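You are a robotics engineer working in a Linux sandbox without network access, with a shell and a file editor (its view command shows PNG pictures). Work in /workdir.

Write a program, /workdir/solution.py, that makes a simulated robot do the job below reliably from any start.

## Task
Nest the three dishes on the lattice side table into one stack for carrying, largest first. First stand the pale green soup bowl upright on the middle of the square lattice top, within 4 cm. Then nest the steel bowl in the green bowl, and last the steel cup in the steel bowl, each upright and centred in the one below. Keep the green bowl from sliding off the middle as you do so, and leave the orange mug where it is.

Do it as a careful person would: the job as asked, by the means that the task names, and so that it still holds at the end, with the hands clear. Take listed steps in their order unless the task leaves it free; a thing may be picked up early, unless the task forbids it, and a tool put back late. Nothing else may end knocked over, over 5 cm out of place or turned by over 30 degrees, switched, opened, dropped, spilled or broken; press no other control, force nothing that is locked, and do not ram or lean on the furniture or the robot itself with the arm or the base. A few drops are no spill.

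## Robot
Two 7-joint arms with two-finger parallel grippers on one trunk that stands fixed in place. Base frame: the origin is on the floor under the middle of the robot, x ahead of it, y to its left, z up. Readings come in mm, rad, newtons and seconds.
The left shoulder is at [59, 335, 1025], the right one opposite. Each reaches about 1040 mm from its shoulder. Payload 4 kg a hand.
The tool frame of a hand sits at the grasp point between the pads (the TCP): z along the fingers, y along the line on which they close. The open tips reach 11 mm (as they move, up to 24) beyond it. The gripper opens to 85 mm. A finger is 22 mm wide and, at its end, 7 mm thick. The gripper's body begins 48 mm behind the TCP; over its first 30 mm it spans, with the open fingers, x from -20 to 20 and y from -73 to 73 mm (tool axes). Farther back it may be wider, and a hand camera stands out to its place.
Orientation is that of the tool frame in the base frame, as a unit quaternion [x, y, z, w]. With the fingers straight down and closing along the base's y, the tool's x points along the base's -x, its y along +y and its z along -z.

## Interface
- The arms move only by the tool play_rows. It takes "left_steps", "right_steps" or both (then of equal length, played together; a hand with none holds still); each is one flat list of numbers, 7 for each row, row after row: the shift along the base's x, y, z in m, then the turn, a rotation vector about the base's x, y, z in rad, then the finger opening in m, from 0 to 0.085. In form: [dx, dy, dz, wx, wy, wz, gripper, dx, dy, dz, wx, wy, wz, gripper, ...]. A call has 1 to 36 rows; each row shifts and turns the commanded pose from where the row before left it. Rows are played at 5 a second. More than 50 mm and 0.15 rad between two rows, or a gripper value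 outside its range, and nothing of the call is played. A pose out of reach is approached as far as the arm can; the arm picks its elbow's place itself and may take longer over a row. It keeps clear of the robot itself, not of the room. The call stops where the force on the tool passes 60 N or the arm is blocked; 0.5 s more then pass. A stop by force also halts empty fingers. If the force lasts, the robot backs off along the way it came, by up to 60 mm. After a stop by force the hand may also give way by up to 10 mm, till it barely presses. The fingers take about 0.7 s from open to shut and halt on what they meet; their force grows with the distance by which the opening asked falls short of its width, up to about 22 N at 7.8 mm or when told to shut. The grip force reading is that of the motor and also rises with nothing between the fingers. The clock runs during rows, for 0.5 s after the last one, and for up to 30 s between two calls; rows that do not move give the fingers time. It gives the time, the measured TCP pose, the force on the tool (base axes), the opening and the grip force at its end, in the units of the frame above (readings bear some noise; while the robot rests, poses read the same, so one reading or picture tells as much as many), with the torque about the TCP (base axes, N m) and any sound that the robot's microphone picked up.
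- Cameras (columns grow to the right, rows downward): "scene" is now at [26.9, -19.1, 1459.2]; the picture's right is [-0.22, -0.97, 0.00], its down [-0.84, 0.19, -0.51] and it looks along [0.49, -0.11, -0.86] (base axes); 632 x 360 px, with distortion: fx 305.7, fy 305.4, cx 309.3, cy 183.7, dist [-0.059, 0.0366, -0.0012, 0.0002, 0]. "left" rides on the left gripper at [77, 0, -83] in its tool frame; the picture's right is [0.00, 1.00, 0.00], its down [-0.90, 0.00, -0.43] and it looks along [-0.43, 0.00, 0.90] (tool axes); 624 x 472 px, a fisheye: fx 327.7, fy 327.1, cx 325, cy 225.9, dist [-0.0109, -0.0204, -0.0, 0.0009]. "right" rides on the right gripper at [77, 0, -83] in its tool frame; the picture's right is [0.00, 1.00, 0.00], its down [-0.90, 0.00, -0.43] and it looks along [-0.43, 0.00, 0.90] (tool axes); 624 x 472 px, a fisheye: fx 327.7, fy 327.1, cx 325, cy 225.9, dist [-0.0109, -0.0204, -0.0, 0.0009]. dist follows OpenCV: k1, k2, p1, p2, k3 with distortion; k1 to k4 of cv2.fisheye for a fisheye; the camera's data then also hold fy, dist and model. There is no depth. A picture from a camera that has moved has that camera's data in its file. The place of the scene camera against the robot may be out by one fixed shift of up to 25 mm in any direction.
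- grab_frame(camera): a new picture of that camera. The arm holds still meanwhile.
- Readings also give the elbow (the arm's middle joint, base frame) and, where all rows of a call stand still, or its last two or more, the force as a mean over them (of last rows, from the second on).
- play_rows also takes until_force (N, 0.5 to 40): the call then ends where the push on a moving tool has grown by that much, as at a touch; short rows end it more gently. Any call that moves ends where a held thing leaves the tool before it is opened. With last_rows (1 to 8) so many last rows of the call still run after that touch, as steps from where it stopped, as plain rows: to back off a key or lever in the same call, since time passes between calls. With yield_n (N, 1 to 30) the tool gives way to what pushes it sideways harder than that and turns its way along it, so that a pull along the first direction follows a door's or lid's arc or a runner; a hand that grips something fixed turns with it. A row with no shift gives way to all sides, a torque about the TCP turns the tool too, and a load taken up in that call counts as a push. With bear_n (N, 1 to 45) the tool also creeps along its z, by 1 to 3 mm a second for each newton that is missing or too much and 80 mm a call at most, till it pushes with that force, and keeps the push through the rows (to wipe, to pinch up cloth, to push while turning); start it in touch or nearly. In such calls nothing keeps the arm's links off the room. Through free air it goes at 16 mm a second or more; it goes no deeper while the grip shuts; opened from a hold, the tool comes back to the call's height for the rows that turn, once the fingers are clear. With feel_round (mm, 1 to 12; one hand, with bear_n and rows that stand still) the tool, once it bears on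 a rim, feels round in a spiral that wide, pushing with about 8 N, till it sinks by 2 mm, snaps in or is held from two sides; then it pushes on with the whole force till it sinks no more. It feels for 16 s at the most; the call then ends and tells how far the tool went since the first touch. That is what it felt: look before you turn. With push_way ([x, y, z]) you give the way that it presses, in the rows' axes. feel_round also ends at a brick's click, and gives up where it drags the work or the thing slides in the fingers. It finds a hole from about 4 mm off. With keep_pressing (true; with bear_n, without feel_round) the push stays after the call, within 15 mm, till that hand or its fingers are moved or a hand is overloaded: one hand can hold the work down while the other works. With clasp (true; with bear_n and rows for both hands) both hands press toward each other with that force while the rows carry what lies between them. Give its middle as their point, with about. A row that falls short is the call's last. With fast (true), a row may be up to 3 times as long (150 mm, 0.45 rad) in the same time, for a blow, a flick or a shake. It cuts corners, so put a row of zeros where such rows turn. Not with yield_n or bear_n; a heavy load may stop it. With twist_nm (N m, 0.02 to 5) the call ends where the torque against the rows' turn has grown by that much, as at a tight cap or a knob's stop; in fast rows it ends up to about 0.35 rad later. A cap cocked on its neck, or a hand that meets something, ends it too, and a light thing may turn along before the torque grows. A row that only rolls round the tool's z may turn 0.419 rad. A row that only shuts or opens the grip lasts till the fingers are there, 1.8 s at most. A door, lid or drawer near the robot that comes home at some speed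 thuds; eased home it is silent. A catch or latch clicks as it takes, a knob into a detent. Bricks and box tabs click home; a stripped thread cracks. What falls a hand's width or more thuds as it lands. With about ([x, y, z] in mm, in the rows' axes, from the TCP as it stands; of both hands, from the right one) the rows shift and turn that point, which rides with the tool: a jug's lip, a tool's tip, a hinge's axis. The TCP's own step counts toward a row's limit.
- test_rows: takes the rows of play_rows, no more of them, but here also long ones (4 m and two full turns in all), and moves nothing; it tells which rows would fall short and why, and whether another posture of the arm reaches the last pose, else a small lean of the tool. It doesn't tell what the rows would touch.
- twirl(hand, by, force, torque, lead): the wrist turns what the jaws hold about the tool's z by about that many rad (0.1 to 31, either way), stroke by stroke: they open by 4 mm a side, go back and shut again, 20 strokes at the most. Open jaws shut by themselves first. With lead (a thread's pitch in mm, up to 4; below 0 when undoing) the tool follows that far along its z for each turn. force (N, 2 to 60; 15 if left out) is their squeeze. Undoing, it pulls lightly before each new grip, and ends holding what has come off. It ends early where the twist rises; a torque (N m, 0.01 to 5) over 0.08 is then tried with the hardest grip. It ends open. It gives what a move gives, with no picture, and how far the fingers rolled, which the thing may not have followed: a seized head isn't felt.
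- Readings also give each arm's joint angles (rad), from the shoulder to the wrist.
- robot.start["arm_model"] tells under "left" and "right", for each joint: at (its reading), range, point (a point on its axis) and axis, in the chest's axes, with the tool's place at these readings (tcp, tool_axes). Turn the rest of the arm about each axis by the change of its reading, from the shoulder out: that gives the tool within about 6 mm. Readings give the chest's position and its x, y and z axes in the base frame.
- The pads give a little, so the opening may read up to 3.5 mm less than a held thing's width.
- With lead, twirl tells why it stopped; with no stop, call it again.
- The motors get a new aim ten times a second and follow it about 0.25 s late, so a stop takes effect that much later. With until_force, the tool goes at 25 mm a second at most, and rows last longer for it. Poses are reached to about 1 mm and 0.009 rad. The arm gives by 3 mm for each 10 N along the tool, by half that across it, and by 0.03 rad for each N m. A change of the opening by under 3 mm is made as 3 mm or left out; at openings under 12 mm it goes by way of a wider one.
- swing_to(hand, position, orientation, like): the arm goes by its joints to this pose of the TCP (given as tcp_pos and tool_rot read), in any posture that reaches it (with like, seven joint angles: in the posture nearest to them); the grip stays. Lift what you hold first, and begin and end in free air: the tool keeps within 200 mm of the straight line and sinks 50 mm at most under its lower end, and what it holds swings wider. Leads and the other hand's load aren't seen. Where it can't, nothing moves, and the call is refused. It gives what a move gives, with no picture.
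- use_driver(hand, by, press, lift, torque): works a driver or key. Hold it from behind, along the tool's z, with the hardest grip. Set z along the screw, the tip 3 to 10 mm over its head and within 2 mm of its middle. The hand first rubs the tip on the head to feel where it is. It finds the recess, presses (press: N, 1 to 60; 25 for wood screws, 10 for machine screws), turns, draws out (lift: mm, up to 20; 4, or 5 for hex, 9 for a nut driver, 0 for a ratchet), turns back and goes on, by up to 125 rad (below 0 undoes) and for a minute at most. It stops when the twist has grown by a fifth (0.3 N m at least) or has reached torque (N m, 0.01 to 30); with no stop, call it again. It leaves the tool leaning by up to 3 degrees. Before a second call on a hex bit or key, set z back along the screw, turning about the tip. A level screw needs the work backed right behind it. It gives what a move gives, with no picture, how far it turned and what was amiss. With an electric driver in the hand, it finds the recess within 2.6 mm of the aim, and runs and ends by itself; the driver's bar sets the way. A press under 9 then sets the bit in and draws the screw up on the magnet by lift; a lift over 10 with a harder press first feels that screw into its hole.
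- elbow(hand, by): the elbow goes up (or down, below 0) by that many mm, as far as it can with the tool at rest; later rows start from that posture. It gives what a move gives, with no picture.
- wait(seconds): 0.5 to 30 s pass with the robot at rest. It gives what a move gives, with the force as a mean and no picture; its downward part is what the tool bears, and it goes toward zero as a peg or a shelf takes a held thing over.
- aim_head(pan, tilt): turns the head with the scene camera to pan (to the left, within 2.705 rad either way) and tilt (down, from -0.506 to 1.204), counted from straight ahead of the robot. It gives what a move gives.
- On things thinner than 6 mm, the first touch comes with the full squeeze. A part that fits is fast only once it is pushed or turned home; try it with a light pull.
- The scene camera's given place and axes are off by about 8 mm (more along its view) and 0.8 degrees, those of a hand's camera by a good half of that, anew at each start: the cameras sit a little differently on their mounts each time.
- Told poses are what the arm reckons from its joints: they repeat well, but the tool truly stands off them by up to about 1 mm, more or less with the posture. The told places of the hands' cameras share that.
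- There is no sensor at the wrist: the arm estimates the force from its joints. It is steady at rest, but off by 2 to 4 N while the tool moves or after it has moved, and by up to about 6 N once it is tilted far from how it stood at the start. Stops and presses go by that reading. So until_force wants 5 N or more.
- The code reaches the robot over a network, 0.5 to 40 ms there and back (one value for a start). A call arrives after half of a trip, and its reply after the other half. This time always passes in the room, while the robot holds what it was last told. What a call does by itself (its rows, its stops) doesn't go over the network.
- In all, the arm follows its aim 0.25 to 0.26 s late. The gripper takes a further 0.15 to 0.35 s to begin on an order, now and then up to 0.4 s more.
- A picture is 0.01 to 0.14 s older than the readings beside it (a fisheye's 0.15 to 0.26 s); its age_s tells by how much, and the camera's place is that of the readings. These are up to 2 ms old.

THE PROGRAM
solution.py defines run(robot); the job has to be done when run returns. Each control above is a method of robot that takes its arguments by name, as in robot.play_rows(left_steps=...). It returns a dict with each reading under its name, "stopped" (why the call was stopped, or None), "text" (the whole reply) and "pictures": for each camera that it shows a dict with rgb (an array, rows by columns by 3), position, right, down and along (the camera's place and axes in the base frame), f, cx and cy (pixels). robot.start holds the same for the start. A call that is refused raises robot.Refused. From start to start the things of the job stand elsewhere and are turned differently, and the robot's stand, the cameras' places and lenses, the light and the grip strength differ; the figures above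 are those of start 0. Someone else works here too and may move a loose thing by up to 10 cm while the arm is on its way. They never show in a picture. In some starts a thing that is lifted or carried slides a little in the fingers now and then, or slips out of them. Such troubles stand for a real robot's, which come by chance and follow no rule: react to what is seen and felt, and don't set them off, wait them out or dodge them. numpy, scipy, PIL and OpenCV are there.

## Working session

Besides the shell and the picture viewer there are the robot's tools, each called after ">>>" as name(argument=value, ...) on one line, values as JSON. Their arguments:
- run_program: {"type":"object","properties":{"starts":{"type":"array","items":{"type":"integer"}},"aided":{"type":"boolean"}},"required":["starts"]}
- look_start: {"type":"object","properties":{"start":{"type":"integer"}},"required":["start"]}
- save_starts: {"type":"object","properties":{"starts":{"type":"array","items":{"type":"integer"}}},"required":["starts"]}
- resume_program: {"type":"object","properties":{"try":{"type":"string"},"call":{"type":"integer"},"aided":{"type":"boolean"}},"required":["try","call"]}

Start 0 reads:
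time: 0.0
left_tcp_pos: [592.9, 203.0, 861.2]
left_tool_rot: [0.0, 1.0, -0.001, 0.0]
left_contact_force: [0.0, 0.0, 0.0]
left_ft_torque: [0.0, 0.0, 0.0]
left_finger_gap: 85.0
left_grip_force: 0.0
left_joint angles: [-0.201, 0.906, -0.857, 1.377, 0.7, 1.173, 2.407]
left_elbow: [380.1, 403.3, 1288.0]
right_tcp_pos: [598.8, -186.0, 854.7]
right_tool_rot: [0.0, 1.0, 0.0, 0.0]
right_contact_force: [0.0, 0.0, 0.0]
right_ft_torque: [0.0, 0.0, 0.0]
right_finger_gap: 85.0
right_grip_force: 0.1
right_joint angles: [-0.096, 0.878, -0.696, 1.344, 0.579, 1.124, 2.471]
right_elbow: [378.7, -367.9, 1297.1]
chest position: [-0.1, -0.1, 1024.9]
chest axes: [[1.0, 0.0, 0.0], [0.0, 1.0, 0.0], [0.0, 0.0, 1.0]]
head pan, tilt: [-0.227, 1.04]
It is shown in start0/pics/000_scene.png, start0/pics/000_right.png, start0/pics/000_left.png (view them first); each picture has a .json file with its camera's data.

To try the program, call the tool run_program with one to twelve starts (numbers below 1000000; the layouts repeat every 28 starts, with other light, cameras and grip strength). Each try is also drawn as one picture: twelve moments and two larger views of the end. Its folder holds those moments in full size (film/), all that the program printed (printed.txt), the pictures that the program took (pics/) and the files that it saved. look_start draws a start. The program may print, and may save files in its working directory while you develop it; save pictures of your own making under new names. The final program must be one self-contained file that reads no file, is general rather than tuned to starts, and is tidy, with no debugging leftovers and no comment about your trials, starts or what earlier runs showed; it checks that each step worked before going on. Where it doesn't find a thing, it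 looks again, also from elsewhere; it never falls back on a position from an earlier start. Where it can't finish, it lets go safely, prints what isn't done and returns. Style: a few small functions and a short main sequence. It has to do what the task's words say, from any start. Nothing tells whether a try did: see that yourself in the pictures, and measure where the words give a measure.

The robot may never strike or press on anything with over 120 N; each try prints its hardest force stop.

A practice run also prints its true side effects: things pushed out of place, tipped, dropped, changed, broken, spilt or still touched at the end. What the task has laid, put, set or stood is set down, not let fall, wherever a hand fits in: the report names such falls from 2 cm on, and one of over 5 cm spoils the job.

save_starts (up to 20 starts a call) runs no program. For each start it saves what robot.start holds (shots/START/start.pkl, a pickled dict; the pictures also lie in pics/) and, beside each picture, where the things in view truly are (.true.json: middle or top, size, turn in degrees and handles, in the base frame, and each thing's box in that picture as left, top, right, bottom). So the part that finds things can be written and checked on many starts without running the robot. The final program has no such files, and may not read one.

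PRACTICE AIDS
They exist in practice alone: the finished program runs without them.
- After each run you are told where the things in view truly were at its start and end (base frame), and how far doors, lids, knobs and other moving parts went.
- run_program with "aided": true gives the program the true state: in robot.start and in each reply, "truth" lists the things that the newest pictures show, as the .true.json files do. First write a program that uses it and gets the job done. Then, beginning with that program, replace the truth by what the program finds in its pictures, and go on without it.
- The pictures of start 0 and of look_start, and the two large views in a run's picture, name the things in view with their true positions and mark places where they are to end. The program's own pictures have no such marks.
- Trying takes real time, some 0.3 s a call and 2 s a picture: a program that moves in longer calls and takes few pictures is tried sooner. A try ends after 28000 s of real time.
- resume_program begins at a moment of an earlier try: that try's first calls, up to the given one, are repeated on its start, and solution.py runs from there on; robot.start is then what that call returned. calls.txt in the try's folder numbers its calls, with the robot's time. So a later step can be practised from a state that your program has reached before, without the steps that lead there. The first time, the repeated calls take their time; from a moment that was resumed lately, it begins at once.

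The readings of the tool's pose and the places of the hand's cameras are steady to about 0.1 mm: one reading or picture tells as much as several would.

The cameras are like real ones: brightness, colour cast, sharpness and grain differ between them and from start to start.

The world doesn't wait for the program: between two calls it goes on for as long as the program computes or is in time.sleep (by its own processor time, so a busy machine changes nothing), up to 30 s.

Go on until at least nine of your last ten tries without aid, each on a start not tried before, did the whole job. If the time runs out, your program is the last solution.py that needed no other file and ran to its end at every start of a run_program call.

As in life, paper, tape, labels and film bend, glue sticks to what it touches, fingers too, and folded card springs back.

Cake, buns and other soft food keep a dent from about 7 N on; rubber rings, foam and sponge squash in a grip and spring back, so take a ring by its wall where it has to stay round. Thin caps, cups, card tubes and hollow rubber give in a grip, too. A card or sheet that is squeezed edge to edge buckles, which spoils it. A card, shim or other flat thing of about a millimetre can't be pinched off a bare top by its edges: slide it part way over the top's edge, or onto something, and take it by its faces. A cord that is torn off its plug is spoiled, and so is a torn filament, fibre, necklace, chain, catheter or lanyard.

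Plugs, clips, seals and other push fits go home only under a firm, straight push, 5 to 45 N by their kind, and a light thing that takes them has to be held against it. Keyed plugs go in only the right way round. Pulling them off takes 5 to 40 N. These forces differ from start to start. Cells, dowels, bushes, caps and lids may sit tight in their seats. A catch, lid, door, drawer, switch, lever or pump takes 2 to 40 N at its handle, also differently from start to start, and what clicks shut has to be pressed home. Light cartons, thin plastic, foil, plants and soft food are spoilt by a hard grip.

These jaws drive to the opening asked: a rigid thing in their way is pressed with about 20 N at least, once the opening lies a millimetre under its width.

```bash
cd /workdir && ls -laR . | head -50 && cat start0/pics/*.json; nproc; python3 -c "import cv2, scipy, numpy; print(cv2.__version__, scipy.__version__, numpy.__version__)"; python3 --version
```

```text
.:
total 16
drwxr-xr-x  4 agent agent 4096 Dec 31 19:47 .
drwxr-xr-x 22 root  root  4096 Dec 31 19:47 ..
drwxr-xr-x  2 agent agent 4096 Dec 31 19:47 pics
drwxr-xr-x  3 agent agent 4096 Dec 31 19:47 start0

./pics:
total 8
drwxr-xr-x 2 agent agent 4096 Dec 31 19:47 .
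drwxr-xr-x 4 agent agent 4096 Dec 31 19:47 ..

./start0:
total 12
drwxr-xr-x 3 agent agent 4096 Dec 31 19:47 .
drwxr-xr-x 4 agent agent 4096 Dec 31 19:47 ..
drwxr-xr-x 2 agent agent 4096 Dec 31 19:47 pics

./start0/pics:
total 1276
drwxr-xr-x 2 agent agent   4096 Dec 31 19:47 .
drwxr-xr-x 3 agent agent   4096 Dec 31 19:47 ..
-rw-r--r-- 1 agent agent    268 Jan  1  1970 000_left.json
-rw-r--r-- 1 agent agent 499969 Jan  1  1970 000_left.png
-rw-r--r-- 1 agent agent    269 Jan  1  1970 000_right.json
-rw-r--r-- 1 agent agent 441819 Jan  1  1970 000_right.png
-rw-r--r-- 1 agent agent    274 Jan  1  1970 000_scene.json
-rw-r--r-- 1 agent agent 339203 Jan  1  1970 000_scene.png
{"position": [516.0, 203.4, 944.5], "right": [-0.0008, 1.0, -0.0006], "down": [0.9026, 0.001, 0.4307], "along": [0.4307, -0.0002, -0.9026], "f": 327.7, "cx": 325.0, "cy": 225.9, "fy": 327.1, "dist": [-0.0109, -0.0204, -0.0, 0.0009], "model": "fisheye", "age_s": 0.222}{"position": [521.2, -186.2, 937.7], "right": [-0.0001, 1.0, 0.0004], "down": [0.9025, -0.0001, 0.4307], "along": [0.4307, 0.0005, -0.9025], "f": 327.7, "cx": 325.0, "cy": 225.9, "fy": 327.1, "dist": [-0.0109, -0.0204, -0.0, 0.0009], "model": "fisheye", "age_s": 0.205}{"position": [26.9, -19.1, 1459.2], "right": [-0.2245, -0.9745, 0.0], "down": [-0.8402, 0.1935, -0.5066], "along": [0.4936, -0.1137, -0.8622], "f": 305.7, "cx": 309.3, "cy": 183.7, "fy": 305.4, "dist": [-0.059, 0.0366, -0.0012, 0.0002, 0], "model": "radial", "age_s": 0.024}2
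4.12.0 1.16.1 2.3.5
Python 3.13.15
```

View /workdir/start0/pics/000_scene.png

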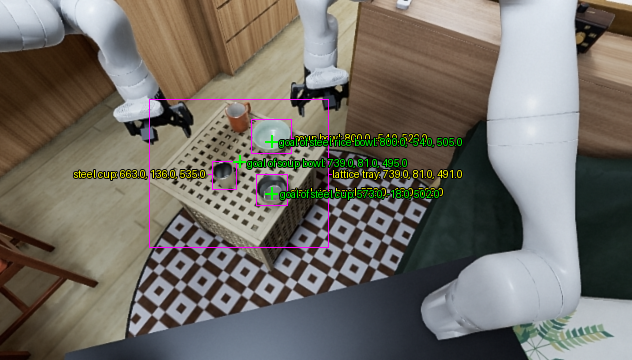

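View /workdir/start0/pics/000_right.png

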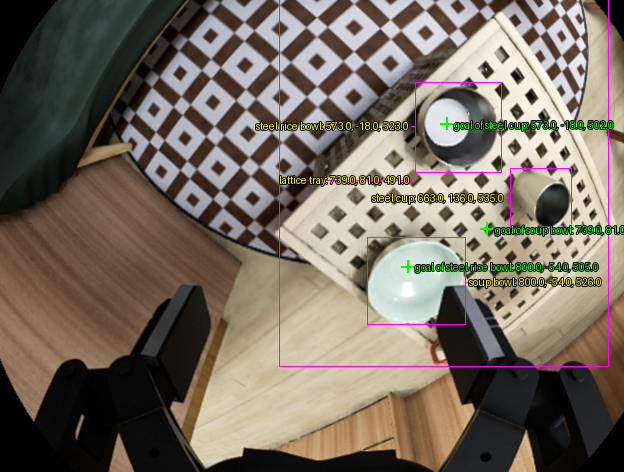

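View /workdir/start0/pics/000_left.png

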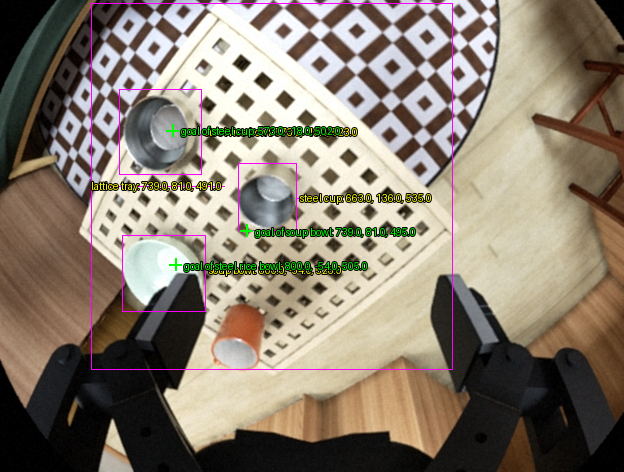

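>>> save_starts(starts=[0,1,2,3,4,5,6,7,8,9,10,11,12,13,14,15,16,17,18,19])

```text
shots/0: start.pkl, pics/000_scene.true.json, pics/000_right.true.json, pics/000_left.true.json
shots/1: start.pkl, pics/000_scene.true.json, pics/000_right.true.json, pics/000_left.true.json
shots/2: start.pkl, pics/000_scene.true.json, pics/000_right.true.json, pics/000_left.true.json
shots/3: start.pkl, pics/000_scene.true.json, pics/000_right.true.json, pics/000_left.true.json
shots/4: start.pkl, pics/000_scene.true.json, pics/000_right.true.json, pics/000_left.true.json
shots/5: start.pkl, pics/000_scene.true.json, pics/000_right.true.json, pics/000_left.true.json
shots/6: start.pkl, pics/000_scene.true.json, pics/000_right.true.json, pics/000_left.true.json
shots/7: start.pkl, pics/000_scene.true.json, pics/000_right.true.json, pics/000_left.true.json
shots/8: start.pkl, pics/000_scene.true.json, pics/000_right.true.json, pics/000_left.true.json
shots/9: start.pkl, pics/000_scene.true.json, pics/000_right.true.json, pics/000_left.true.json
shots/10: start.pkl, pics/000_scene.true.json, pics/000_right.true.json, pics/000_left.true.json
shots/11: start.pkl, pics/000_scene.true.json, pics/000_right.true.json, pics/000_left.true.json
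shots/12: start.pkl, pics/000_scene.true.json, pics/000_right.true.json, pics/000_left.true.json
shots/13: start.pkl, pics/000_scene.true.json, pics/000_right.true.json, pics/000_left.true.json
shots/14: start.pkl, pics/000_scene.true.json, pics/000_right.true.json, pics/000_left.true.json
shots/15: start.pkl, pics/000_scene.true.json, pics/000_right.true.json, pics/000_left.true.json
shots/16: start.pkl, pics/000_scene.true.json, pics/000_right.true.json, pics/000_left.true.json
shots/17: start.pkl, pics/000_scene.true.json, pics/000_right.true.json, pics/000_left.true.json
shots/18: start.pkl, pics/000_scene.true.json, pics/000_right.true.json, pics/000_left.true.json
shots/19: start.pkl, pics/000_scene.true.json, pics/000_right.true.json, pics/000_left.true.json
```

```bash
cd /workdir && ls -la shots/0 shots/0/pics && cat shots/0/pics/000_scene.true.json && echo && cat shots/0/pics/000_left.true.json && python3 -c "
import pickle
s=pickle.load(open('shots/0/start.pkl','rb'))
for k,v in s.items():
    if k=='pictures':
        for c,p in v.items():
            print(c,{kk:(vv if kk!='rgb' else vv.shape) for kk,vv in p.items()})
    else: print(k,repr(v))
"
```

```text
shots/0:
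total 2412
drwxr-xr-x  3 agent agent    4096 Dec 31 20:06 .
drwxr-xr-x 22 agent agent    4096 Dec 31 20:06 ..
drwxr-xr-x  2 agent agent    4096 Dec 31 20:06 pics
-rw-r--r--  1 agent agent 2454778 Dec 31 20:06 start.pkl

shots/0/pics:
total 1280
drwxr-xr-x 2 agent agent   4096 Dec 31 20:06 .
drwxr-xr-x 3 agent agent   4096 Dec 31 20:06 ..
-rw-r--r-- 1 agent agent    268 Jan  1  1970 000_left.json
-rw-r--r-- 1 agent agent 501727 Jan  1  1970 000_left.png
-rw-r--r-- 1 agent agent    804 Jan  1  1970 000_left.true.json
-rw-r--r-- 1 agent agent    269 Jan  1  1970 000_right.json
-rw-r--r-- 1 agent agent 431565 Jan  1  1970 000_right.png
-rw-r--r-- 1 agent agent    807 Jan  1  1970 000_right.true.json
-rw-r--r-- 1 agent agent    274 Jan  1  1970 000_scene.json
-rw-r--r-- 1 agent agent 339697 Jan  1  1970 000_scene.png
-rw-r--r-- 1 agent agent    807 Jan  1  1970 000_scene.true.json
{"time_s": 0.0, "things": [{"name": "soup bowl", "centre": [800.0, -54.0, 526.0], "size": [146.0, 142.0, 61.0], "yaw": -105.0, "tilt": 0, "foot_top_z": [495.0, 556.0], "box": [251, 119, 291, 153]}, {"name": "lattice tray", "top": [739.0, 81.0, 495.0], "size": [400.0, 380.0], "yaw": -135.0}, {"name": "steel rice bowl", "centre": [573.0, -18.0, 523.0], "size": [104.0, 99.0, 55.0], "yaw": -76.0, "tilt": 0, "foot_top_z": [495.0, 550.0], "box": [256, 174, 287, 205]}, {"name": "steel cup", "centre": [663.0, 136.0, 535.0], "size": [72.0, 68.0, 80.0], "yaw": 144.0, "tilt": 0, "foot_top_z": [495.0, 575.0], "box": [212, 161, 236, 189]}, {"name": "lattice tray", "centre": [739.0, 81.0, 491.0], "size": [500.0, 480.0, 20.0], "yaw": -133.0, "tilt": 0, "foot_top_z": [481.0, 501.0], "box": [149, 99, 328, 247]}]}
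{"time_s": 0.0, "things": [{"name": "soup bowl", "centre": [800.0, -54.0, 526.0], "size": [146.0, 142.0, 61.0], "yaw": -105.0, "tilt": 0, "foot_top_z": [495.0, 556.0], "box": [122, 235, 205, 311]}, {"name": "lattice tray", "top": [739.0, 81.0, 495.0], "size": [400.0, 380.0], "yaw": -135.0}, {"name": "steel rice bowl", "centre": [573.0, -18.0, 523.0], "size": [104.0, 99.0, 55.0], "yaw": -76.0, "tilt": 0, "foot_top_z": [495.0, 550.0], "box": [119, 89, 201, 174]}, {"name": "steel cup", "centre": [663.0, 136.0, 535.0], "size": [72.0, 68.0, 80.0], "yaw": 144.0, "tilt": 0, "foot_top_z": [495.0, 575.0], "box": [238, 163, 296, 230]}, {"name": "lattice tray", "centre": [739.0, 81.0, 491.0], "size": [500.0, 480.0, 20.0], "yaw": -133.0, "tilt": 0, "foot_top_z": [481.0, 501.0], "box": [91, 3, 452, 369]}]}stopped None
text 'time: 0.0\nleft_tcp_pos: [592.9, 203.0, 861.2]\nleft_tool_rot: [0.0, 1.0, -0.001, 0.0]\nleft_contact_force: [0.0, 0.0, 0.0]\nleft_ft_torque: [0.0, 0.0, 0.0]\nleft_finger_gap: 85.0\nleft_grip_force: 0.0\nleft_joint angles: [-0.201, 0.906, -0.857, 1.377, 0.7, 1.173, 2.407]\nleft_elbow: [380.1, 403.3, 1288.0]\nright_tcp_pos: [598.8, -186.0, 854.7]\nright_tool_rot: [0.0, 1.0, 0.0, 0.0]\nright_contact_force: [0.0, 0.0, 0.0]\nright_ft_torque: [0.0, 0.0, 0.0]\nright_finger_gap: 85.0\nright_grip_force: 0.1\nright_joint angles: [-0.096, 0.878, -0.696, 1.344, 0.579, 1.124, 2.471]\nright_elbow: [378.7, -367.9, 1297.1]\nchest position: [-0.1, -0.1, 1024.9]\nchest axes: [[1.0, 0.0, 0.0], [0.0, 1.0, 0.0], [0.0, 0.0, 1.0]]\nhead pan, tilt: [-0.227, 1.04]'
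time 0.0
left_tcp_pos [592.9, 203.0, 861.2]
left_tool_rot [0.0, 1.0, -0.001, 0.0]
left_contact_force [0.0, 0.0, 0.0]
left_ft_torque [0.0, 0.0, 0.0]
left_finger_gap 85.0
left_grip_force 0.0
left_joint angles [-0.201, 0.906, -0.857, 1.377, 0.7, 1.173, 2.407]
left_elbow [380.1, 403.3, 1288.0]
right_tcp_pos [598.8, -186.0, 854.7]
right_tool_rot [0.0, 1.0, 0.0, 0.0]
right_contact_force [0.0, 0.0, 0.0]
right_ft_torque [0.0, 0.0, 0.0]
right_finger_gap 85.0
right_grip_force 0.1
right_joint angles [-0.096, 0.878, -0.696, 1.344, 0.579, 1.124, 2.471]
right_elbow [378.7, -367.9, 1297.1]
chest position [-0.1, -0.1, 1024.9]
chest axes [[1.0, 0.0, 0.0], [0.0, 1.0, 0.0], [0.0, 0.0, 1.0]]
head pan, tilt [-0.227, 1.04]
scene {'position': array([  26.9,  -19.1, 1459.2]), 'right': array([-0.2245, -0.9745,  0.    ]), 'down': array([-0.8402,  0.1935, -0.5066]), 'along': array([ 0.4936, -0.1137, -0.8622]), 'f': 305.7, 'cx': 309.3, 'cy': 183.7, 'fy': 305.4, 'dist': array([-0.059 ,  0.0366, -0.0012,  0.0002,  0.    ]), 'model': 'radial', 'age_s': 0.024, 'rgb': (360, 632, 3)}
right {'position': array([ 521.2, -186.2,  937.7]), 'right': array([-1.e-04,  1.e+00,  4.e-04]), 'down': array([ 9.025e-01, -1.000e-04,  4.307e-01]), 'along': array([ 4.307e-01,  5.000e-04, -9.025e-01]), 'f': 327.7, 'cx': 325.0, 'cy': 225.9, 'fy': 327.1, 'dist': array([-0.0109, -0.0204, -0.    ,  0.0009]), 'model': 'fisheye', 'age_s': 0.205, 'rgb': (472, 624, 3)}
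left {'position': array([516. , 203.4, 944.5]), 'right': array([-8.e-04,  1.e+00, -6.e-04]), 'down': array([0.9026, 0.001 , 0.4307]), 'along': array([ 4.307e-01, -2.000e-04, -9.026e-01]), 'f': 327.7, 'cx': 325.0, 'cy': 225.9, 'fy': 327.1, 'dist': array([-0.0109, -0.0204, -0.    ,  0.0009]), 'model': 'fisheye', 'age_s': 0.222, 'rgb': (472, 624, 3)}
arm_model {'left': {'at': [-0.20019, 0.9053, -0.85731, 1.37689, 0.7004, 1.17338, 2.40733], 'range': [[-3.05433, 3.05433], [-2.19911, 2.19911], [-3.05433, 3.05433], [0.03491, 2.53073], [-3.05433, 3.05433], [-2.04204, 2.04204], [-3.05433, 3.05433]], 'point': [[60.0, 330.0, -128.4], [58.9, 335.3, 0.0], [219.9, 374.4, 129.9], [380.0, 402.6, 263.6], [520.6, 269.1, 186.9], [593.0, 203.5, 145.9], [593.0, 203.2, -21.5]], 'axis': [[0.0, 0.0, -1.0], [-0.1988, 0.98, 0.0], [0.771, 0.1564, 0.6174], [0.3274, 0.7342, -0.5948], [0.6847, -0.6181, -0.3862], [0.67, 0.7423, -0.0003], [0.0005, -0.0009, -1.0]], 'slides': [False, False, False, False, False, False, False], 'tcp': [593.0, 203.1, -163.6], 'tool_axes': [[-1.0, 0.0, -0.0005], [0.0, 1.0, -0.0009], [0.0005, -0.0009, -1.0]]}, 'right': {'at': [-0.09599, 0.87755, -0.69708, 1.3446, 0.57927, 1.12434, 2.47086], 'range': [[-3.05433, 3.05433], [-2.19911, 2.19911], [-3.05433, 3.05433], [0.03491, 2.53073], [-3.05433, 3.05433], [-2.04204, 2.04204], [-3.05433, 3.05433]], 'point': [[60.0, -330.0, -128.4], [59.5, -335.4, 0.0], [220.0, -357.2, 134.4], [378.9, -367.6, 272.0], [524.1, -245.7, 185.3], [598.9, -186.2, 139.6], [598.9, -186.0, -27.9]], 'axis': [[0.0, 0.0, 1.0], [0.0959, 0.9954, 0.0], [-0.7656, 0.0737, -0.639], [-0.3349, 0.8025, 0.4938], [-0.707, -0.5605, 0.4314], [-0.6213, 0.7836, -0.0001], [-0.0004, -0.0002, 1.0]], 'slides': [False, False, False, False, False, False, False], 'tcp': [598.9, -186.0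, -169.9], 'tool_axes': [[-1.0, 0.0003, -0.0004], [0.0003, 1.0, 0.0002], [0.0004, 0.0002, -1.0]]}}
```

>>> save_starts(starts=[20,21,22,23,24,25,26,27,28,29,30,31,32,33,34,35,36,37,38,39])

```text
shots/20: start.pkl, pics/000_scene.true.json, pics/000_right.true.json, pics/000_left.true.json
shots/21: start.pkl, pics/000_scene.true.json, pics/000_right.true.json, pics/000_left.true.json
shots/22: start.pkl, pics/000_scene.true.json, pics/000_right.true.json, pics/000_left.true.json
shots/23: start.pkl, pics/000_scene.true.json, pics/000_right.true.json, pics/000_left.true.json
shots/24: start.pkl, pics/000_scene.true.json, pics/000_right.true.json, pics/000_left.true.json
shots/25: start.pkl, pics/000_scene.true.json, pics/000_right.true.json, pics/000_left.true.json
shots/26: start.pkl, pics/000_scene.true.json, pics/000_right.true.json, pics/000_left.true.json
shots/27: start.pkl, pics/000_scene.true.json, pics/000_right.true.json, pics/000_left.true.json
shots/28: start.pkl, pics/000_scene.true.json, pics/000_right.true.json, pics/000_left.true.json
shots/29: start.pkl, pics/000_scene.true.json, pics/000_right.true.json, pics/000_left.true.json
shots/30: start.pkl, pics/000_scene.true.json, pics/000_right.true.json, pics/000_left.true.json
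shots/31: start.pkl, pics/000_scene.true.json, pics/000_right.true.json, pics/000_left.true.json
shots/32: start.pkl, pics/000_scene.true.json, pics/000_right.true.json, pics/000_left.true.json
shots/33: start.pkl, pics/000_scene.true.json, pics/000_right.true.json, pics/000_left.true.json
shots/34: start.pkl, pics/000_scene.true.json, pics/000_right.true.json, pics/000_left.true.json
shots/35: start.pkl, pics/000_scene.true.json, pics/000_right.true.json, pics/000_left.true.json
shots/36: start.pkl, pics/000_scene.true.json, pics/000_right.true.json, pics/000_left.true.json
shots/37: start.pkl, pics/000_scene.true.json, pics/000_right.true.json, pics/000_left.true.json
shots/38: start.pkl, pics/000_scene.true.json, pics/000_right.true.json, pics/000_left.true.json
shots/39: start.pkl, pics/000_scene.true.json, pics/000_right.true.json, pics/000_left.true.json
```

```bash
cd /workdir && mkdir -p dev && cat > dev/summ.py <<'E'
import json,pickle,numpy as np
for s in range(40):
    T={}
    for c in ['scene','left','right']:
        for t in json.load(open(f'shots/{s}/pics/000_{c}.true.json'))['things']:
            T[t['name']+('_top' if 'top' in t else '')]=t
    st=pickle.load(open(f'shots/{s}/start.pkl','rb'))
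    print(s,'L',st['left_tcp_pos'],'R',st['right_tcp_pos'],st['head pan, tilt'],st['chest position'], st['left_tool_rot'])
    for k,t in T.items():
        print('    ',k,t.get('centre',t.get('top')),t['size'],t['yaw'],t.get('tilt'),t.get('foot_top_z'))
E
python3 dev/summ.py | head -190
```

```text
0 L [592.9, 203.0, 861.2] R [598.8, -186.0, 854.7] [-0.227, 1.04] [-0.1, -0.1, 1024.9] [0.0, 1.0, -0.001, 0.0]
     soup bowl [800.0, -54.0, 526.0] [146.0, 142.0, 61.0] -105.0 0 [495.0, 556.0]
     lattice tray_top [739.0, 81.0, 495.0] [400.0, 380.0] -135.0 None None
     steel rice bowl [573.0, -18.0, 523.0] [104.0, 99.0, 55.0] -76.0 0 [495.0, 550.0]
     steel cup [663.0, 136.0, 535.0] [72.0, 68.0, 80.0] 144.0 0 [495.0, 575.0]
     lattice tray [739.0, 81.0, 491.0] [500.0, 480.0, 20.0] -133.0 0 [481.0, 501.0]
1 L [575.4, 205.7, 876.7] R [530.1, -271.4, 872.9] [0.166, 1.175] [-0.0, 0.1, 1024.7] [0.0, 1.0, 0.0, 0.0]
     soup bowl [703.0, -116.0, 526.0] [146.0, 142.0, 61.0] 24.0 0 [495.0, 556.0]
     lattice tray_top [704.0, -25.0, 495.0] [400.0, 380.0] -135.0 None None
     steel rice bowl [564.0, 25.0, 523.0] [104.0, 99.0, 55.0] -29.0 0 [495.0, 550.0]
     steel cup [678.0, 89.0, 535.0] [72.0, 68.0, 80.0] 137.0 0 [495.0, 575.0]
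2 L [516.8, 168.5, 790.3] R [581.2, -236.8, 872.0] [-0.262, 0.846] [0.0, -0.0, 1024.7] [0.0, 1.0, 0.0, 0.0]
     soup bowl [887.0, -154.0, 526.0] [146.0, 142.0, 61.0] 37.0 0 [495.0, 556.0]
     lattice tray_top [810.0, 11.0, 495.0] [400.0, 380.0] -135.0 None None
     steel rice bowl [602.0, -15.0, 523.0] [104.0, 99.0, 55.0] -144.0 0 [495.0, 550.0]
     steel cup [852.0, 154.0, 535.0] [72.0, 68.0, 80.0] -106.0 0 [495.0, 575.0]
     lattice tray [810.0, 11.0, 491.0] [500.0, 480.0, 20.0] -133.0 0 [481.0, 501.0]
3 L [586.2, 222.4, 878.3] R [458.2, -291.3, 823.8] [0.169, 1.08] [0.0, -0.1, 1024.8] [0.0, 1.0, 0.0, 0.0]
     soup bowl [742.0, -177.0, 526.0] [146.0, 142.0, 61.0] -16.0 0 [495.0, 556.0]
     lattice tray_top [668.0, 11.0, 495.0] [400.0, 380.0] -135.0 None None
     steel rice bowl [549.0, -124.0, 523.0] [104.0, 99.0, 55.0] 141.0 0 [495.0, 550.0]
     steel cup [753.0, 154.0, 535.0] [72.0, 68.0, 80.0] 98.0 0 [495.0, 575.0]
4 L [582.6, 348.8, 878.3] R [435.7, -619.8, 834.2] [-0.187, 1.03] [0.1, 0.1, 1024.7] [-0.001, 1.0, 0.0, 0.0]
     soup bowl [769.0, -154.0, 526.0] [146.0, 142.0, 61.0] 55.0 0 [495.0, 556.0]
     lattice tray_top [739.0, 81.0, 495.0] [400.0, 380.0] -135.0 None None
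     steel rice bowl [639.0, 222.0, 523.0] [104.0, 99.0, 55.0] -125.0 0 [495.0, 550.0]
     steel cup [803.0, 222.0, 535.0] [72.0, 68.0, 80.0] -83.0 0 [495.0, 575.0]Traceback (most recent call last):
  File "/workdir/dev/summ.py", line 10, in <module>
    print('    ',k,t.get('centre',t.get('top')),t['size'],t['yaw'],t.get('tilt'),t.get('foot_top_z'))
                                                ~^^^^^^^^
KeyError: 'size'
```

```bash
cd /workdir && cat > dev/mont.py <<'E'
import pickle,numpy as np,cv2,sys
def mont(ims,cols):
    h=max(i.shape[0] for i in ims);w=max(i.shape[1] for i in ims)
    rows=(len(ims)+cols-1)//cols
    M=np.zeros((rows*h,cols*w,3),np.uint8)
    for k,i in enumerate(ims):
        M[k//cols*h:k//cols*h+i.shape[0],k%cols*w:k%cols*w+i.shape[1]]=i
    return M
if __name__=='__main__':
  for a in range(0,28,12):
    ims=[]
    for s in range(a,min(a+12,40)):
        st=pickle.load(open(f'shots/{s}/start.pkl','rb'))
        im=st['pictures']['scene']['rgb'][...,::-1].copy()
        cv2.putText(im,str(s),(5,25),0,0.9,(0,0,255),2)
        ims.append(im)
    cv2.imwrite(f'dev/scene_{a}.png',mont(ims,3))
E
python3 dev/mont.py
```

```text
(no output)
```

```bash
cd /workdir && cat > dev/summ.py <<'E'
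import json,pickle,numpy as np
for s in range(40):
    T={}
    for c in ['scene','left','right']:
        for t in json.load(open(f'shots/{s}/pics/000_{c}.true.json'))['things']:
            T[t['name']+('_top' if 'top' in t else '')]=t
    st=pickle.load(open(f'shots/{s}/start.pkl','rb'))
    print(s,'L',st['left_tcp_pos'],'R',st['right_tcp_pos'],st['head pan, tilt'])
    out=[]
    for k,t in sorted(T.items()):
        if 'size' not in t: out.append(str(t)); continue
        out.append(f"{k}:{[int(v) for v in t.get('centre',t.get('top'))]} {[int(v) for v in t['size']]} y{t['yaw']:.0f} t{t.get('tilt')}")
    print('     ',' | '.join(out))
E
python3 dev/summ.py
```

```text
0 L [592.9, 203.0, 861.2] R [598.8, -186.0, 854.7] [-0.227, 1.04]
      lattice tray:[739, 81, 491] [500, 480, 20] y-133 t0 | lattice tray_top:[739, 81, 495] [400, 380] y-135 tNone | soup bowl:[800, -54, 526] [146, 142, 61] y-105 t0 | steel cup:[663, 136, 535] [72, 68, 80] y144 t0 | steel rice bowl:[573, -18, 523] [104, 99, 55] y-76 t0
1 L [575.4, 205.7, 876.7] R [530.1, -271.4, 872.9] [0.166, 1.175]
      lattice tray_top:[704, -25, 495] [400, 380] y-135 tNone | soup bowl:[703, -116, 526] [146, 142, 61] y24 t0 | steel cup:[678, 89, 535] [72, 68, 80] y137 t0 | steel rice bowl:[564, 25, 523] [104, 99, 55] y-29 t0
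2 L [516.8, 168.5, 790.3] R [581.2, -236.8, 872.0] [-0.262, 0.846]
      lattice tray:[810, 11, 491] [500, 480, 20] y-133 t0 | lattice tray_top:[810, 11, 495] [400, 380] y-135 tNone | soup bowl:[887, -154, 526] [146, 142, 61] y37 t0 | steel cup:[852, 154, 535] [72, 68, 80] y-106 t0 | steel rice bowl:[602, -15, 523] [104, 99, 55] y-144 t0
3 L [586.2, 222.4, 878.3] R [458.2, -291.3, 823.8] [0.169, 1.08]
      lattice tray_top:[668, 11, 495] [400, 380] y-135 tNone | soup bowl:[742, -177, 526] [146, 142, 61] y-16 t0 | steel cup:[753, 154, 535] [72, 68, 80] y98 t0 | steel rice bowl:[549, -124, 523] [104, 99, 55] y141 t0
4 L [582.6, 348.8, 878.3] R [435.7, -619.8, 834.2] [-0.187, 1.03]
      lattice tray_top:[739, 81, 495] [400, 380] y-135 tNone | {'name': 'radio tuning dial', 'centre': [666.0, -997.0, 889.0], 'handles': [[665.0, -996.0, 889.0]], 'moves': 'turns', 'axis': [0.63, -0.78, 0.0], 'pivot': [672.0, -1004.0, 889.0], 'now': 0.0, 'shut_open': [0.0, 240.0]} | soup bowl:[769, -154, 526] [146, 142, 61] y55 t0 | steel cup:[803, 222, 535] [72, 68, 80] y-83 t0 | steel rice bowl:[639, 222, 523] [104, 99, 55] y-125 t0
5 L [650.8, 334.8, 817.6] R [529.8, -119.3, 768.9] [0.075, 1.126]
      lattice tray:[739, 81, 491] [500, 480, 20] y-133 t0 | lattice tray_top:[739, 81, 495] [400, 380] y-135 tNone | soup bowl:[680, -95, 526] [146, 142, 61] y112 t0 | steel cup:[717, 247, 535] [72, 68, 80] y147 t0 | steel rice bowl:[585, 93, 523] [104, 99, 55] y111 t0
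6 L [496.2, 222.2, 808.7] R [579.5, -290.6, 871.7] [-0.272, 0.874]
      lattice tray_top:[774, 46, 495] [400, 380] y-135 tNone | soup bowl:[836, -119, 526] [146, 142, 61] y147 t0 | steel cup:[847, 243, 535] [72, 68, 80] y22 t0 | steel rice bowl:[563, 51, 523] [104, 99, 55] y-148 t0
7 L [484.2, 246.6, 872.3] R [528.0, -254.2, 868.0] [0.026, 1.192]
      lattice tray_top:[739, 11, 495] [400, 380] y-135 tNone | soup bowl:[742, -100, 526] [146, 142, 61] y36 t0 | steel cup:[707, 201, 535] [72, 68, 80] y164 t0 | steel rice bowl:[651, 67, 523] [104, 99, 55] y152 t0
8 L [481.9, 250.8, 848.7] R [492.6, -230.8, 784.0] [0.021, 1.101]
      soup bowl:[776, -81, 526] [146, 142, 61] y-72 t0 | steel cup:[858, 68, 535] [72, 68, 80] y41 t0 | steel rice bowl:[592, 18, 523] [104, 99, 55] y137 t0
9 L [574.3, 251.8, 876.9] R [524.0, -145.0, 827.8] [0.028, 0.866]
      lattice tray:[739, 11, 491] [500, 480, 20] y-133 t0 | lattice tray_top:[739, 11, 495] [400, 380] y-135 tNone | soup bowl:[768, -52, 526] [146, 142, 61] y54 t0 | steel cup:[700, 235, 535] [72, 68, 80] y-178 t0 | steel rice bowl:[576, 21, 523] [104, 99, 55] y-131 t0
10 L [575.3, 249.6, 876.9] R [515.9, -171.4, 827.4] [0.265, 1.141]
      lattice tray:[704, 46, 491] [500, 480, 20] y-133 t0 | lattice tray_top:[704, 46, 495] [400, 380] y-135 tNone | soup bowl:[732, -123, 526] [146, 142, 61] y-99 t0 | steel cup:[752, 240, 535] [72, 68, 80] y68 t0 | steel rice bowl:[608, 161, 523] [104, 99, 55] y41 t0
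11 L [615.8, 133.0, 846.1] R [521.6, -247.7, 824.9] [0.061, 1.189]
      lattice tray:[704, -25, 491] [500, 480, 20] y-133 t0 | lattice tray_top:[704, -25, 495] [400, 380] y-135 tNone | soup bowl:[682, -189, 526] [146, 142, 61] y-121 t0 | steel cup:[544, 50, 535] [72, 68, 80] y-34 t0 | steel rice bowl:[479, -66, 523] [104, 99, 55] y36 t0
12 L [581.5, 233.5, 876.4] R [613.5, -187.7, 832.9] [0.206, 1.108]
      lattice tray:[704, 46, 491] [500, 480, 20] y-133 t0 | lattice tray_top:[704, 46, 495] [400, 380] y-135 tNone | soup bowl:[666, -24, 526] [146, 142, 61] y48 t0 | steel cup:[777, 135, 535] [72, 68, 80] y76 t0 | steel rice bowl:[490, 49, 523] [104, 99, 55] y149 t0
13 L [518.9, 282.3, 833.0] R [499.1, -213.5, 767.9] [0.36, 0.977]
      lattice tray:[774, -25, 491] [500, 480, 20] y-133 t0 | lattice tray_top:[774, -25, 495] [400, 380] y-135 tNone | soup bowl:[832, -137, 526] [146, 142, 61] y-96 t0 | steel cup:[825, 173, 535] [72, 68, 80] y-132 t0 | steel rice bowl:[642, 75, 523] [104, 99, 55] y-133 t0
14 L [595.1, 198.7, 878.4] R [475.8, -263.3, 815.2] [-0.028, 1.0]
      lattice tray_top:[704, -25, 495] [400, 380] y-135 tNone | soup bowl:[703, -237, 526] [146, 142, 61] y-167 t0 | steel cup:[809, 127, 535] [72, 68, 80] y58 t0 | steel rice bowl:[568, 76, 523] [104, 99, 55] y-129 t0
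15 L [574.5, 251.1, 877.0] R [510.6, -184.7, 832.6] [0.449, 0.983]
      lattice tray:[668, 11, 491] [500, 480, 20] y-133 t0 | lattice tray_top:[668, 11, 495] [400, 380] y-135 tNone | soup bowl:[725, -122, 526] [146, 142, 61] y-9 t0 | steel cup:[778, 129, 535] [72, 68, 80] y-61 t0 | steel rice bowl:[481, 0, 523] [104, 99, 55] y-135 t0
16 L [618.3, 246.3, 845.7] R [579.8, -369.9, 857.9] [0.187, 1.021]
      lattice tray:[739, 11, 491] [500, 480, 20] y-133 t0 | lattice tray_top:[739, 11, 495] [400, 380] y-135 tNone | soup bowl:[717, -222, 526] [146, 142, 61] y135 t0 | steel cup:[659, 167, 535] [72, 68, 80] y-70 t0 | steel rice bowl:[582, -94, 523] [104, 99, 55] y-6 t0
17 L [584.5, 227.6, 877.2] R [485.3, -245.0, 774.2] [-0.03, 0.853]
      lattice tray_top:[774, -25, 495] [400, 380] y-135 tNone | soup bowl:[751, -195, 526] [146, 142, 61] y75 t0 | steel cup:[862, 45, 535] [72, 68, 80] y153 t0 | steel rice bowl:[712, 60, 523] [104, 99, 55] y-130 t0
18 L [636.6, 352.7, 813.6] R [502.4, -210.2, 793.6] [0.108, 1.117]
      lattice tray:[704, 46, 491] [500, 480, 20] y-133 t0 | lattice tray_top:[704, 46, 495] [400, 380] y-135 tNone | soup bowl:[730, -40, 526] [146, 142, 61] y26 t0 | steel cup:[700, 205, 535] [72, 68, 80] y-26 t0 | steel rice bowl:[451, 28, 523] [104, 99, 55] y-34 t0
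19 L [655.3, 320.5, 772.3] R [490.8, -232.1, 825.8] [0.384, 1.077]
      lattice tray:[704, 46, 491] [500, 480, 20] y-133 t0 | lattice tray_top:[704, 46, 495] [400, 380] y-135 tNone | mug:[900, 13, 541] [119, 80, 92] y-45 t0 | soup bowl:[710, -196, 526] [146, 142, 61] y49 t0 | steel cup:[655, 236, 535] [72, 68, 80] y-88 t0 | steel rice bowl:[571, -10, 523] [104, 99, 55] y-32 t0
20 L [638.1, 398.4, 797.8] R [504.7, -202.1, 798.9] [0.065, 1.037]
      lattice tray_top:[774, 46, 495] [400, 380] y-135 tNone | soup bowl:[803, -37, 526] [146, 142, 61] y132 t0 | steel cup:[849, 220, 535] [72, 68, 80] y-162 t0 | steel rice bowl:[643, 90, 523] [104, 99, 55] y-70 t0
21 L [615.8, 117.7, 836.2] R [484.7, -245.9, 830.7] [-0.452, 1.063]
      lattice tray:[704, -25, 491] [500, 480, 20] y-133 t0 | lattice tray_top:[704, -25, 495] [400, 380] y-135 tNone | mug:[900, -58, 541] [119, 80, 92] y-45 t0 | soup bowl:[750, -242, 526] [146, 142, 61] y131 t0 | steel cup:[849, 91, 535] [72, 68, 80] y42 t0 | steel rice bowl:[496, -23, 523] [104, 99, 55] y40 t0
22 L [582.5, 232.6, 876.7] R [588.4, -215.4, 854.9] [-0.103, 1.0]
      lattice tray:[668, 11, 491] [500, 480, 20] y-133 t0 | lattice tray_top:[668, 11, 495] [400, 380] y-135 tNone | soup bowl:[749, -157, 526] [146, 142, 61] y45 t0 | steel cup:[787, 103, 535] [72, 68, 80] y126 t0 | steel rice bowl:[445, 17, 523] [104, 99, 55] y-139 t0
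23 L [635.8, 398.2, 795.5] R [567.4, -238.0, 843.6] [0.3, 1.161]
      lattice tray_top:[704, 46, 495] [400, 380] y-135 tNone | soup bowl:[709, -94, 526] [146, 142, 61] y-12 t0 | steel cup:[672, 188, 535] [72, 68, 80] y-54 t0 | steel rice bowl:[564, 137, 523] [104, 99, 55] y-138 t0
24 L [608.5, 257.0, 863.0] R [591.7, -206.8, 877.1] [-0.356, 0.923]
      lattice tray_top:[668, 11, 495] [400, 380] y-135 tNone | soup bowl:[673, -38, 526] [146, 142, 61] y-63 t0 | steel cup:[665, 227, 535] [72, 68, 80] y145 t0 | steel rice bowl:[436, -33, 523] [104, 99, 55] y-171 t0
25 L [594.0, 201.5, 847.5] R [509.9, -278.8, 770.7] [-0.452, 1.012]
      lattice tray:[704, -25, 491] [500, 480, 20] y-133 t0 | lattice tray_top:[704, -25, 495] [400, 380] y-135 tNone | soup bowl:[670, -246, 526] [146, 142, 61] y108 t0 | steel cup:[760, 120, 535] [72, 68, 80] y102 t0 | steel rice bowl:[556, -89, 523] [104, 99, 55] y51 t0
26 L [592.8, 203.8, 876.5] R [505.8, -199.2, 840.7] [0.335, 1.056]
      lattice tray:[704, -25, 491] [500, 480, 20] y-133 t0 | lattice tray_top:[704, -25, 495] [400, 380] y-135 tNone | soup bowl:[771, -155, 526] [146, 142, 61] y-38 t0 | steel cup:[813, 62, 535] [72, 68, 80] y-145 t0 | steel rice bowl:[605, 90, 523] [104, 99, 55] y171 t0
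27 L [583.9, 227.6, 877.4] R [573.4, -197.5, 877.5] [-0.002, 1.025]
      lattice tray:[704, -25, 491] [500, 480, 20] y-133 t0 | lattice tray_top:[704, -25, 495] [400, 380] y-135 tNone | soup bowl:[672, -192, 526] [146, 142, 61] y8 t0 | steel cup:[675, 204, 535] [72, 68, 80] y-30 t0 | steel rice bowl:[593, 59, 523] [104, 99, 55] y133 t0
28 L [605.5, 313.3, 877.1] R [494.1, -226.1, 768.2] [-0.068, 1.162]
      lattice tray_top:[739, 81, 495] [400, 380] y-135 tNone | soup bowl:[800, -54, 526] [146, 142, 61] y-105 t0 | steel cup:[663, 136, 535] [72, 68, 80] y145 t0 | steel rice bowl:[573, -18, 523] [104, 99, 55] y-76 t0
29 L [598.5, 221.0, 876.5] R [507.0, -196.2, 853.5] [-0.199, 0.892]
      lattice tray:[704, -25, 491] [500, 480, 20] y-133 t0 | lattice tray_top:[704, -25, 495] [400, 380] y-135 tNone | soup bowl:[703, -116, 526] [146, 142, 61] y24 t0 | steel cup:[678, 89, 535] [72, 68, 80] y137 t0 | steel rice bowl:[564, 25, 523] [104, 99, 55] y-29 t0
30 L [583.3, 201.8, 876.5] R [476.7, -260.4, 864.0] [-0.361, 0.974]
      lattice tray_top:[810, 11, 495] [400, 380] y-135 tNone | soup bowl:[887, -154, 526] [146, 142, 61] y37 t0 | steel cup:[852, 154, 535] [72, 68, 80] y-106 t0 | steel rice bowl:[602, -15, 523] [104, 99, 55] y-144 t0
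31 L [570.2, 131.8, 780.7] R [545.7, -267.7, 776.6] [-0.094, 0.981]
      lattice tray:[668, 11, 491] [500, 480, 20] y-133 t0 | lattice tray_top:[668, 11, 495] [400, 380] y-135 tNone | mug:[864, -23, 541] [119, 80, 92] y-45 t0 | soup bowl:[742, -177, 526] [146, 142, 61] y-16 t0 | steel cup:[753, 154, 535] [72, 68, 80] y98 t0 | steel rice bowl:[549, -124, 523] [104, 99, 55] y141 t0
32 L [632.1, 422.9, 822.8] R [596.0, -194.7, 858.1] [0.014, 0.801]
      lattice tray_top:[739, 81, 495] [400, 380] y-135 tNone | soup bowl:[769, -154, 526] [146, 142, 61] y55 t0 | steel cup:[803, 222, 535] [72, 68, 80] y-83 t0 | steel rice bowl:[639, 222, 523] [104, 99, 55] y-125 t0
33 L [604.5, 317.0, 878.4] R [597.1, -189.5, 868.5] [0.438, 0.894]
      lattice tray_top:[739, 81, 495] [400, 380] y-135 tNone | soup bowl:[680, -95, 526] [146, 142, 61] y112 t0 | steel cup:[717, 247, 535] [72, 68, 80] y147 t0 | steel rice bowl:[585, 93, 523] [104, 99, 55] y111 t0
34 L [581.0, 236.0, 878.2] R [599.1, -186.1, 852.3] [-0.168, 0.848]
      lattice tray_top:[774, 46, 495] [400, 380] y-135 tNone | soup bowl:[836, -119, 526] [146, 142, 61] y147 t0 | steel cup:[847, 243, 535] [72, 68, 80] y22 t0 | steel rice bowl:[563, 51, 523] [104, 99, 55] y-148 t0
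35 L [585.3, 212.5, 878.2] R [505.7, -198.4, 782.2] [0.204, 1.084]
      lattice tray:[739, 11, 491] [500, 480, 20] y-133 t0 | lattice tray_top:[739, 11, 495] [400, 380] y-135 tNone | soup bowl:[742, -100, 526] [146, 142, 61] y36 t0 | steel cup:[707, 201, 535] [72, 68, 80] y164 t0 | steel rice bowl:[651, 67, 523] [104, 99, 55] y152 t0
36 L [484.0, 246.9, 773.7] R [495.7, -222.4, 862.9] [0.271, 0.906]
      lattice tray_top:[774, -25, 495] [400, 380] y-135 tNone | soup bowl:[776, -80, 526] [146, 142, 61] y-72 t0 | steel cup:[858, 68, 535] [72, 68, 80] y41 t0 | steel rice bowl:[592, 18, 523] [104, 99, 55] y137 t0
37 L [575.9, 235.4, 777.1] R [502.8, -207.5, 825.7] [-0.304, 1.196]
      lattice tray:[739, 11, 491] [500, 480, 20] y-133 t0 | lattice tray_top:[739, 11, 495] [400, 380] y-135 tNone | soup bowl:[768, -52, 526] [146, 142, 61] y54 t0 | steel cup:[700, 235, 535] [72, 68, 80] y-178 t0 | steel rice bowl:[576, 21, 523] [104, 99, 55] y-131 t0
38 L [484.3, 246.7, 870.9] R [552.0, -219.8, 815.8] [0.175, 1.161]
      lattice tray:[704, 46, 491] [500, 480, 20] y-133 t0 | lattice tray_top:[704, 46, 495] [400, 380] y-135 tNone | soup bowl:[732, -123, 526] [146, 142, 61] y-99 t0 | steel cup:[752, 240, 535] [72, 68, 80] y68 t0 | steel rice bowl:[608, 161, 523] [104, 99, 55] y41 t0
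39 L [569.3, 175.9, 779.2] R [594.1, -401.6, 865.1] [-0.124, 0.998]
      lattice tray:[704, -25, 491] [500, 480, 20] y-133 t0 | lattice tray_top:[704, -25, 495] [400, 380] y-135 tNone | soup bowl:[682, -189, 526] [146, 142, 61] y-121 t0 | steel cup:[544, 50, 535] [72, 68, 80] y-34 t0 | steel rice bowl:[479, -66, 523] [104, 99, 55] y36 t0
```

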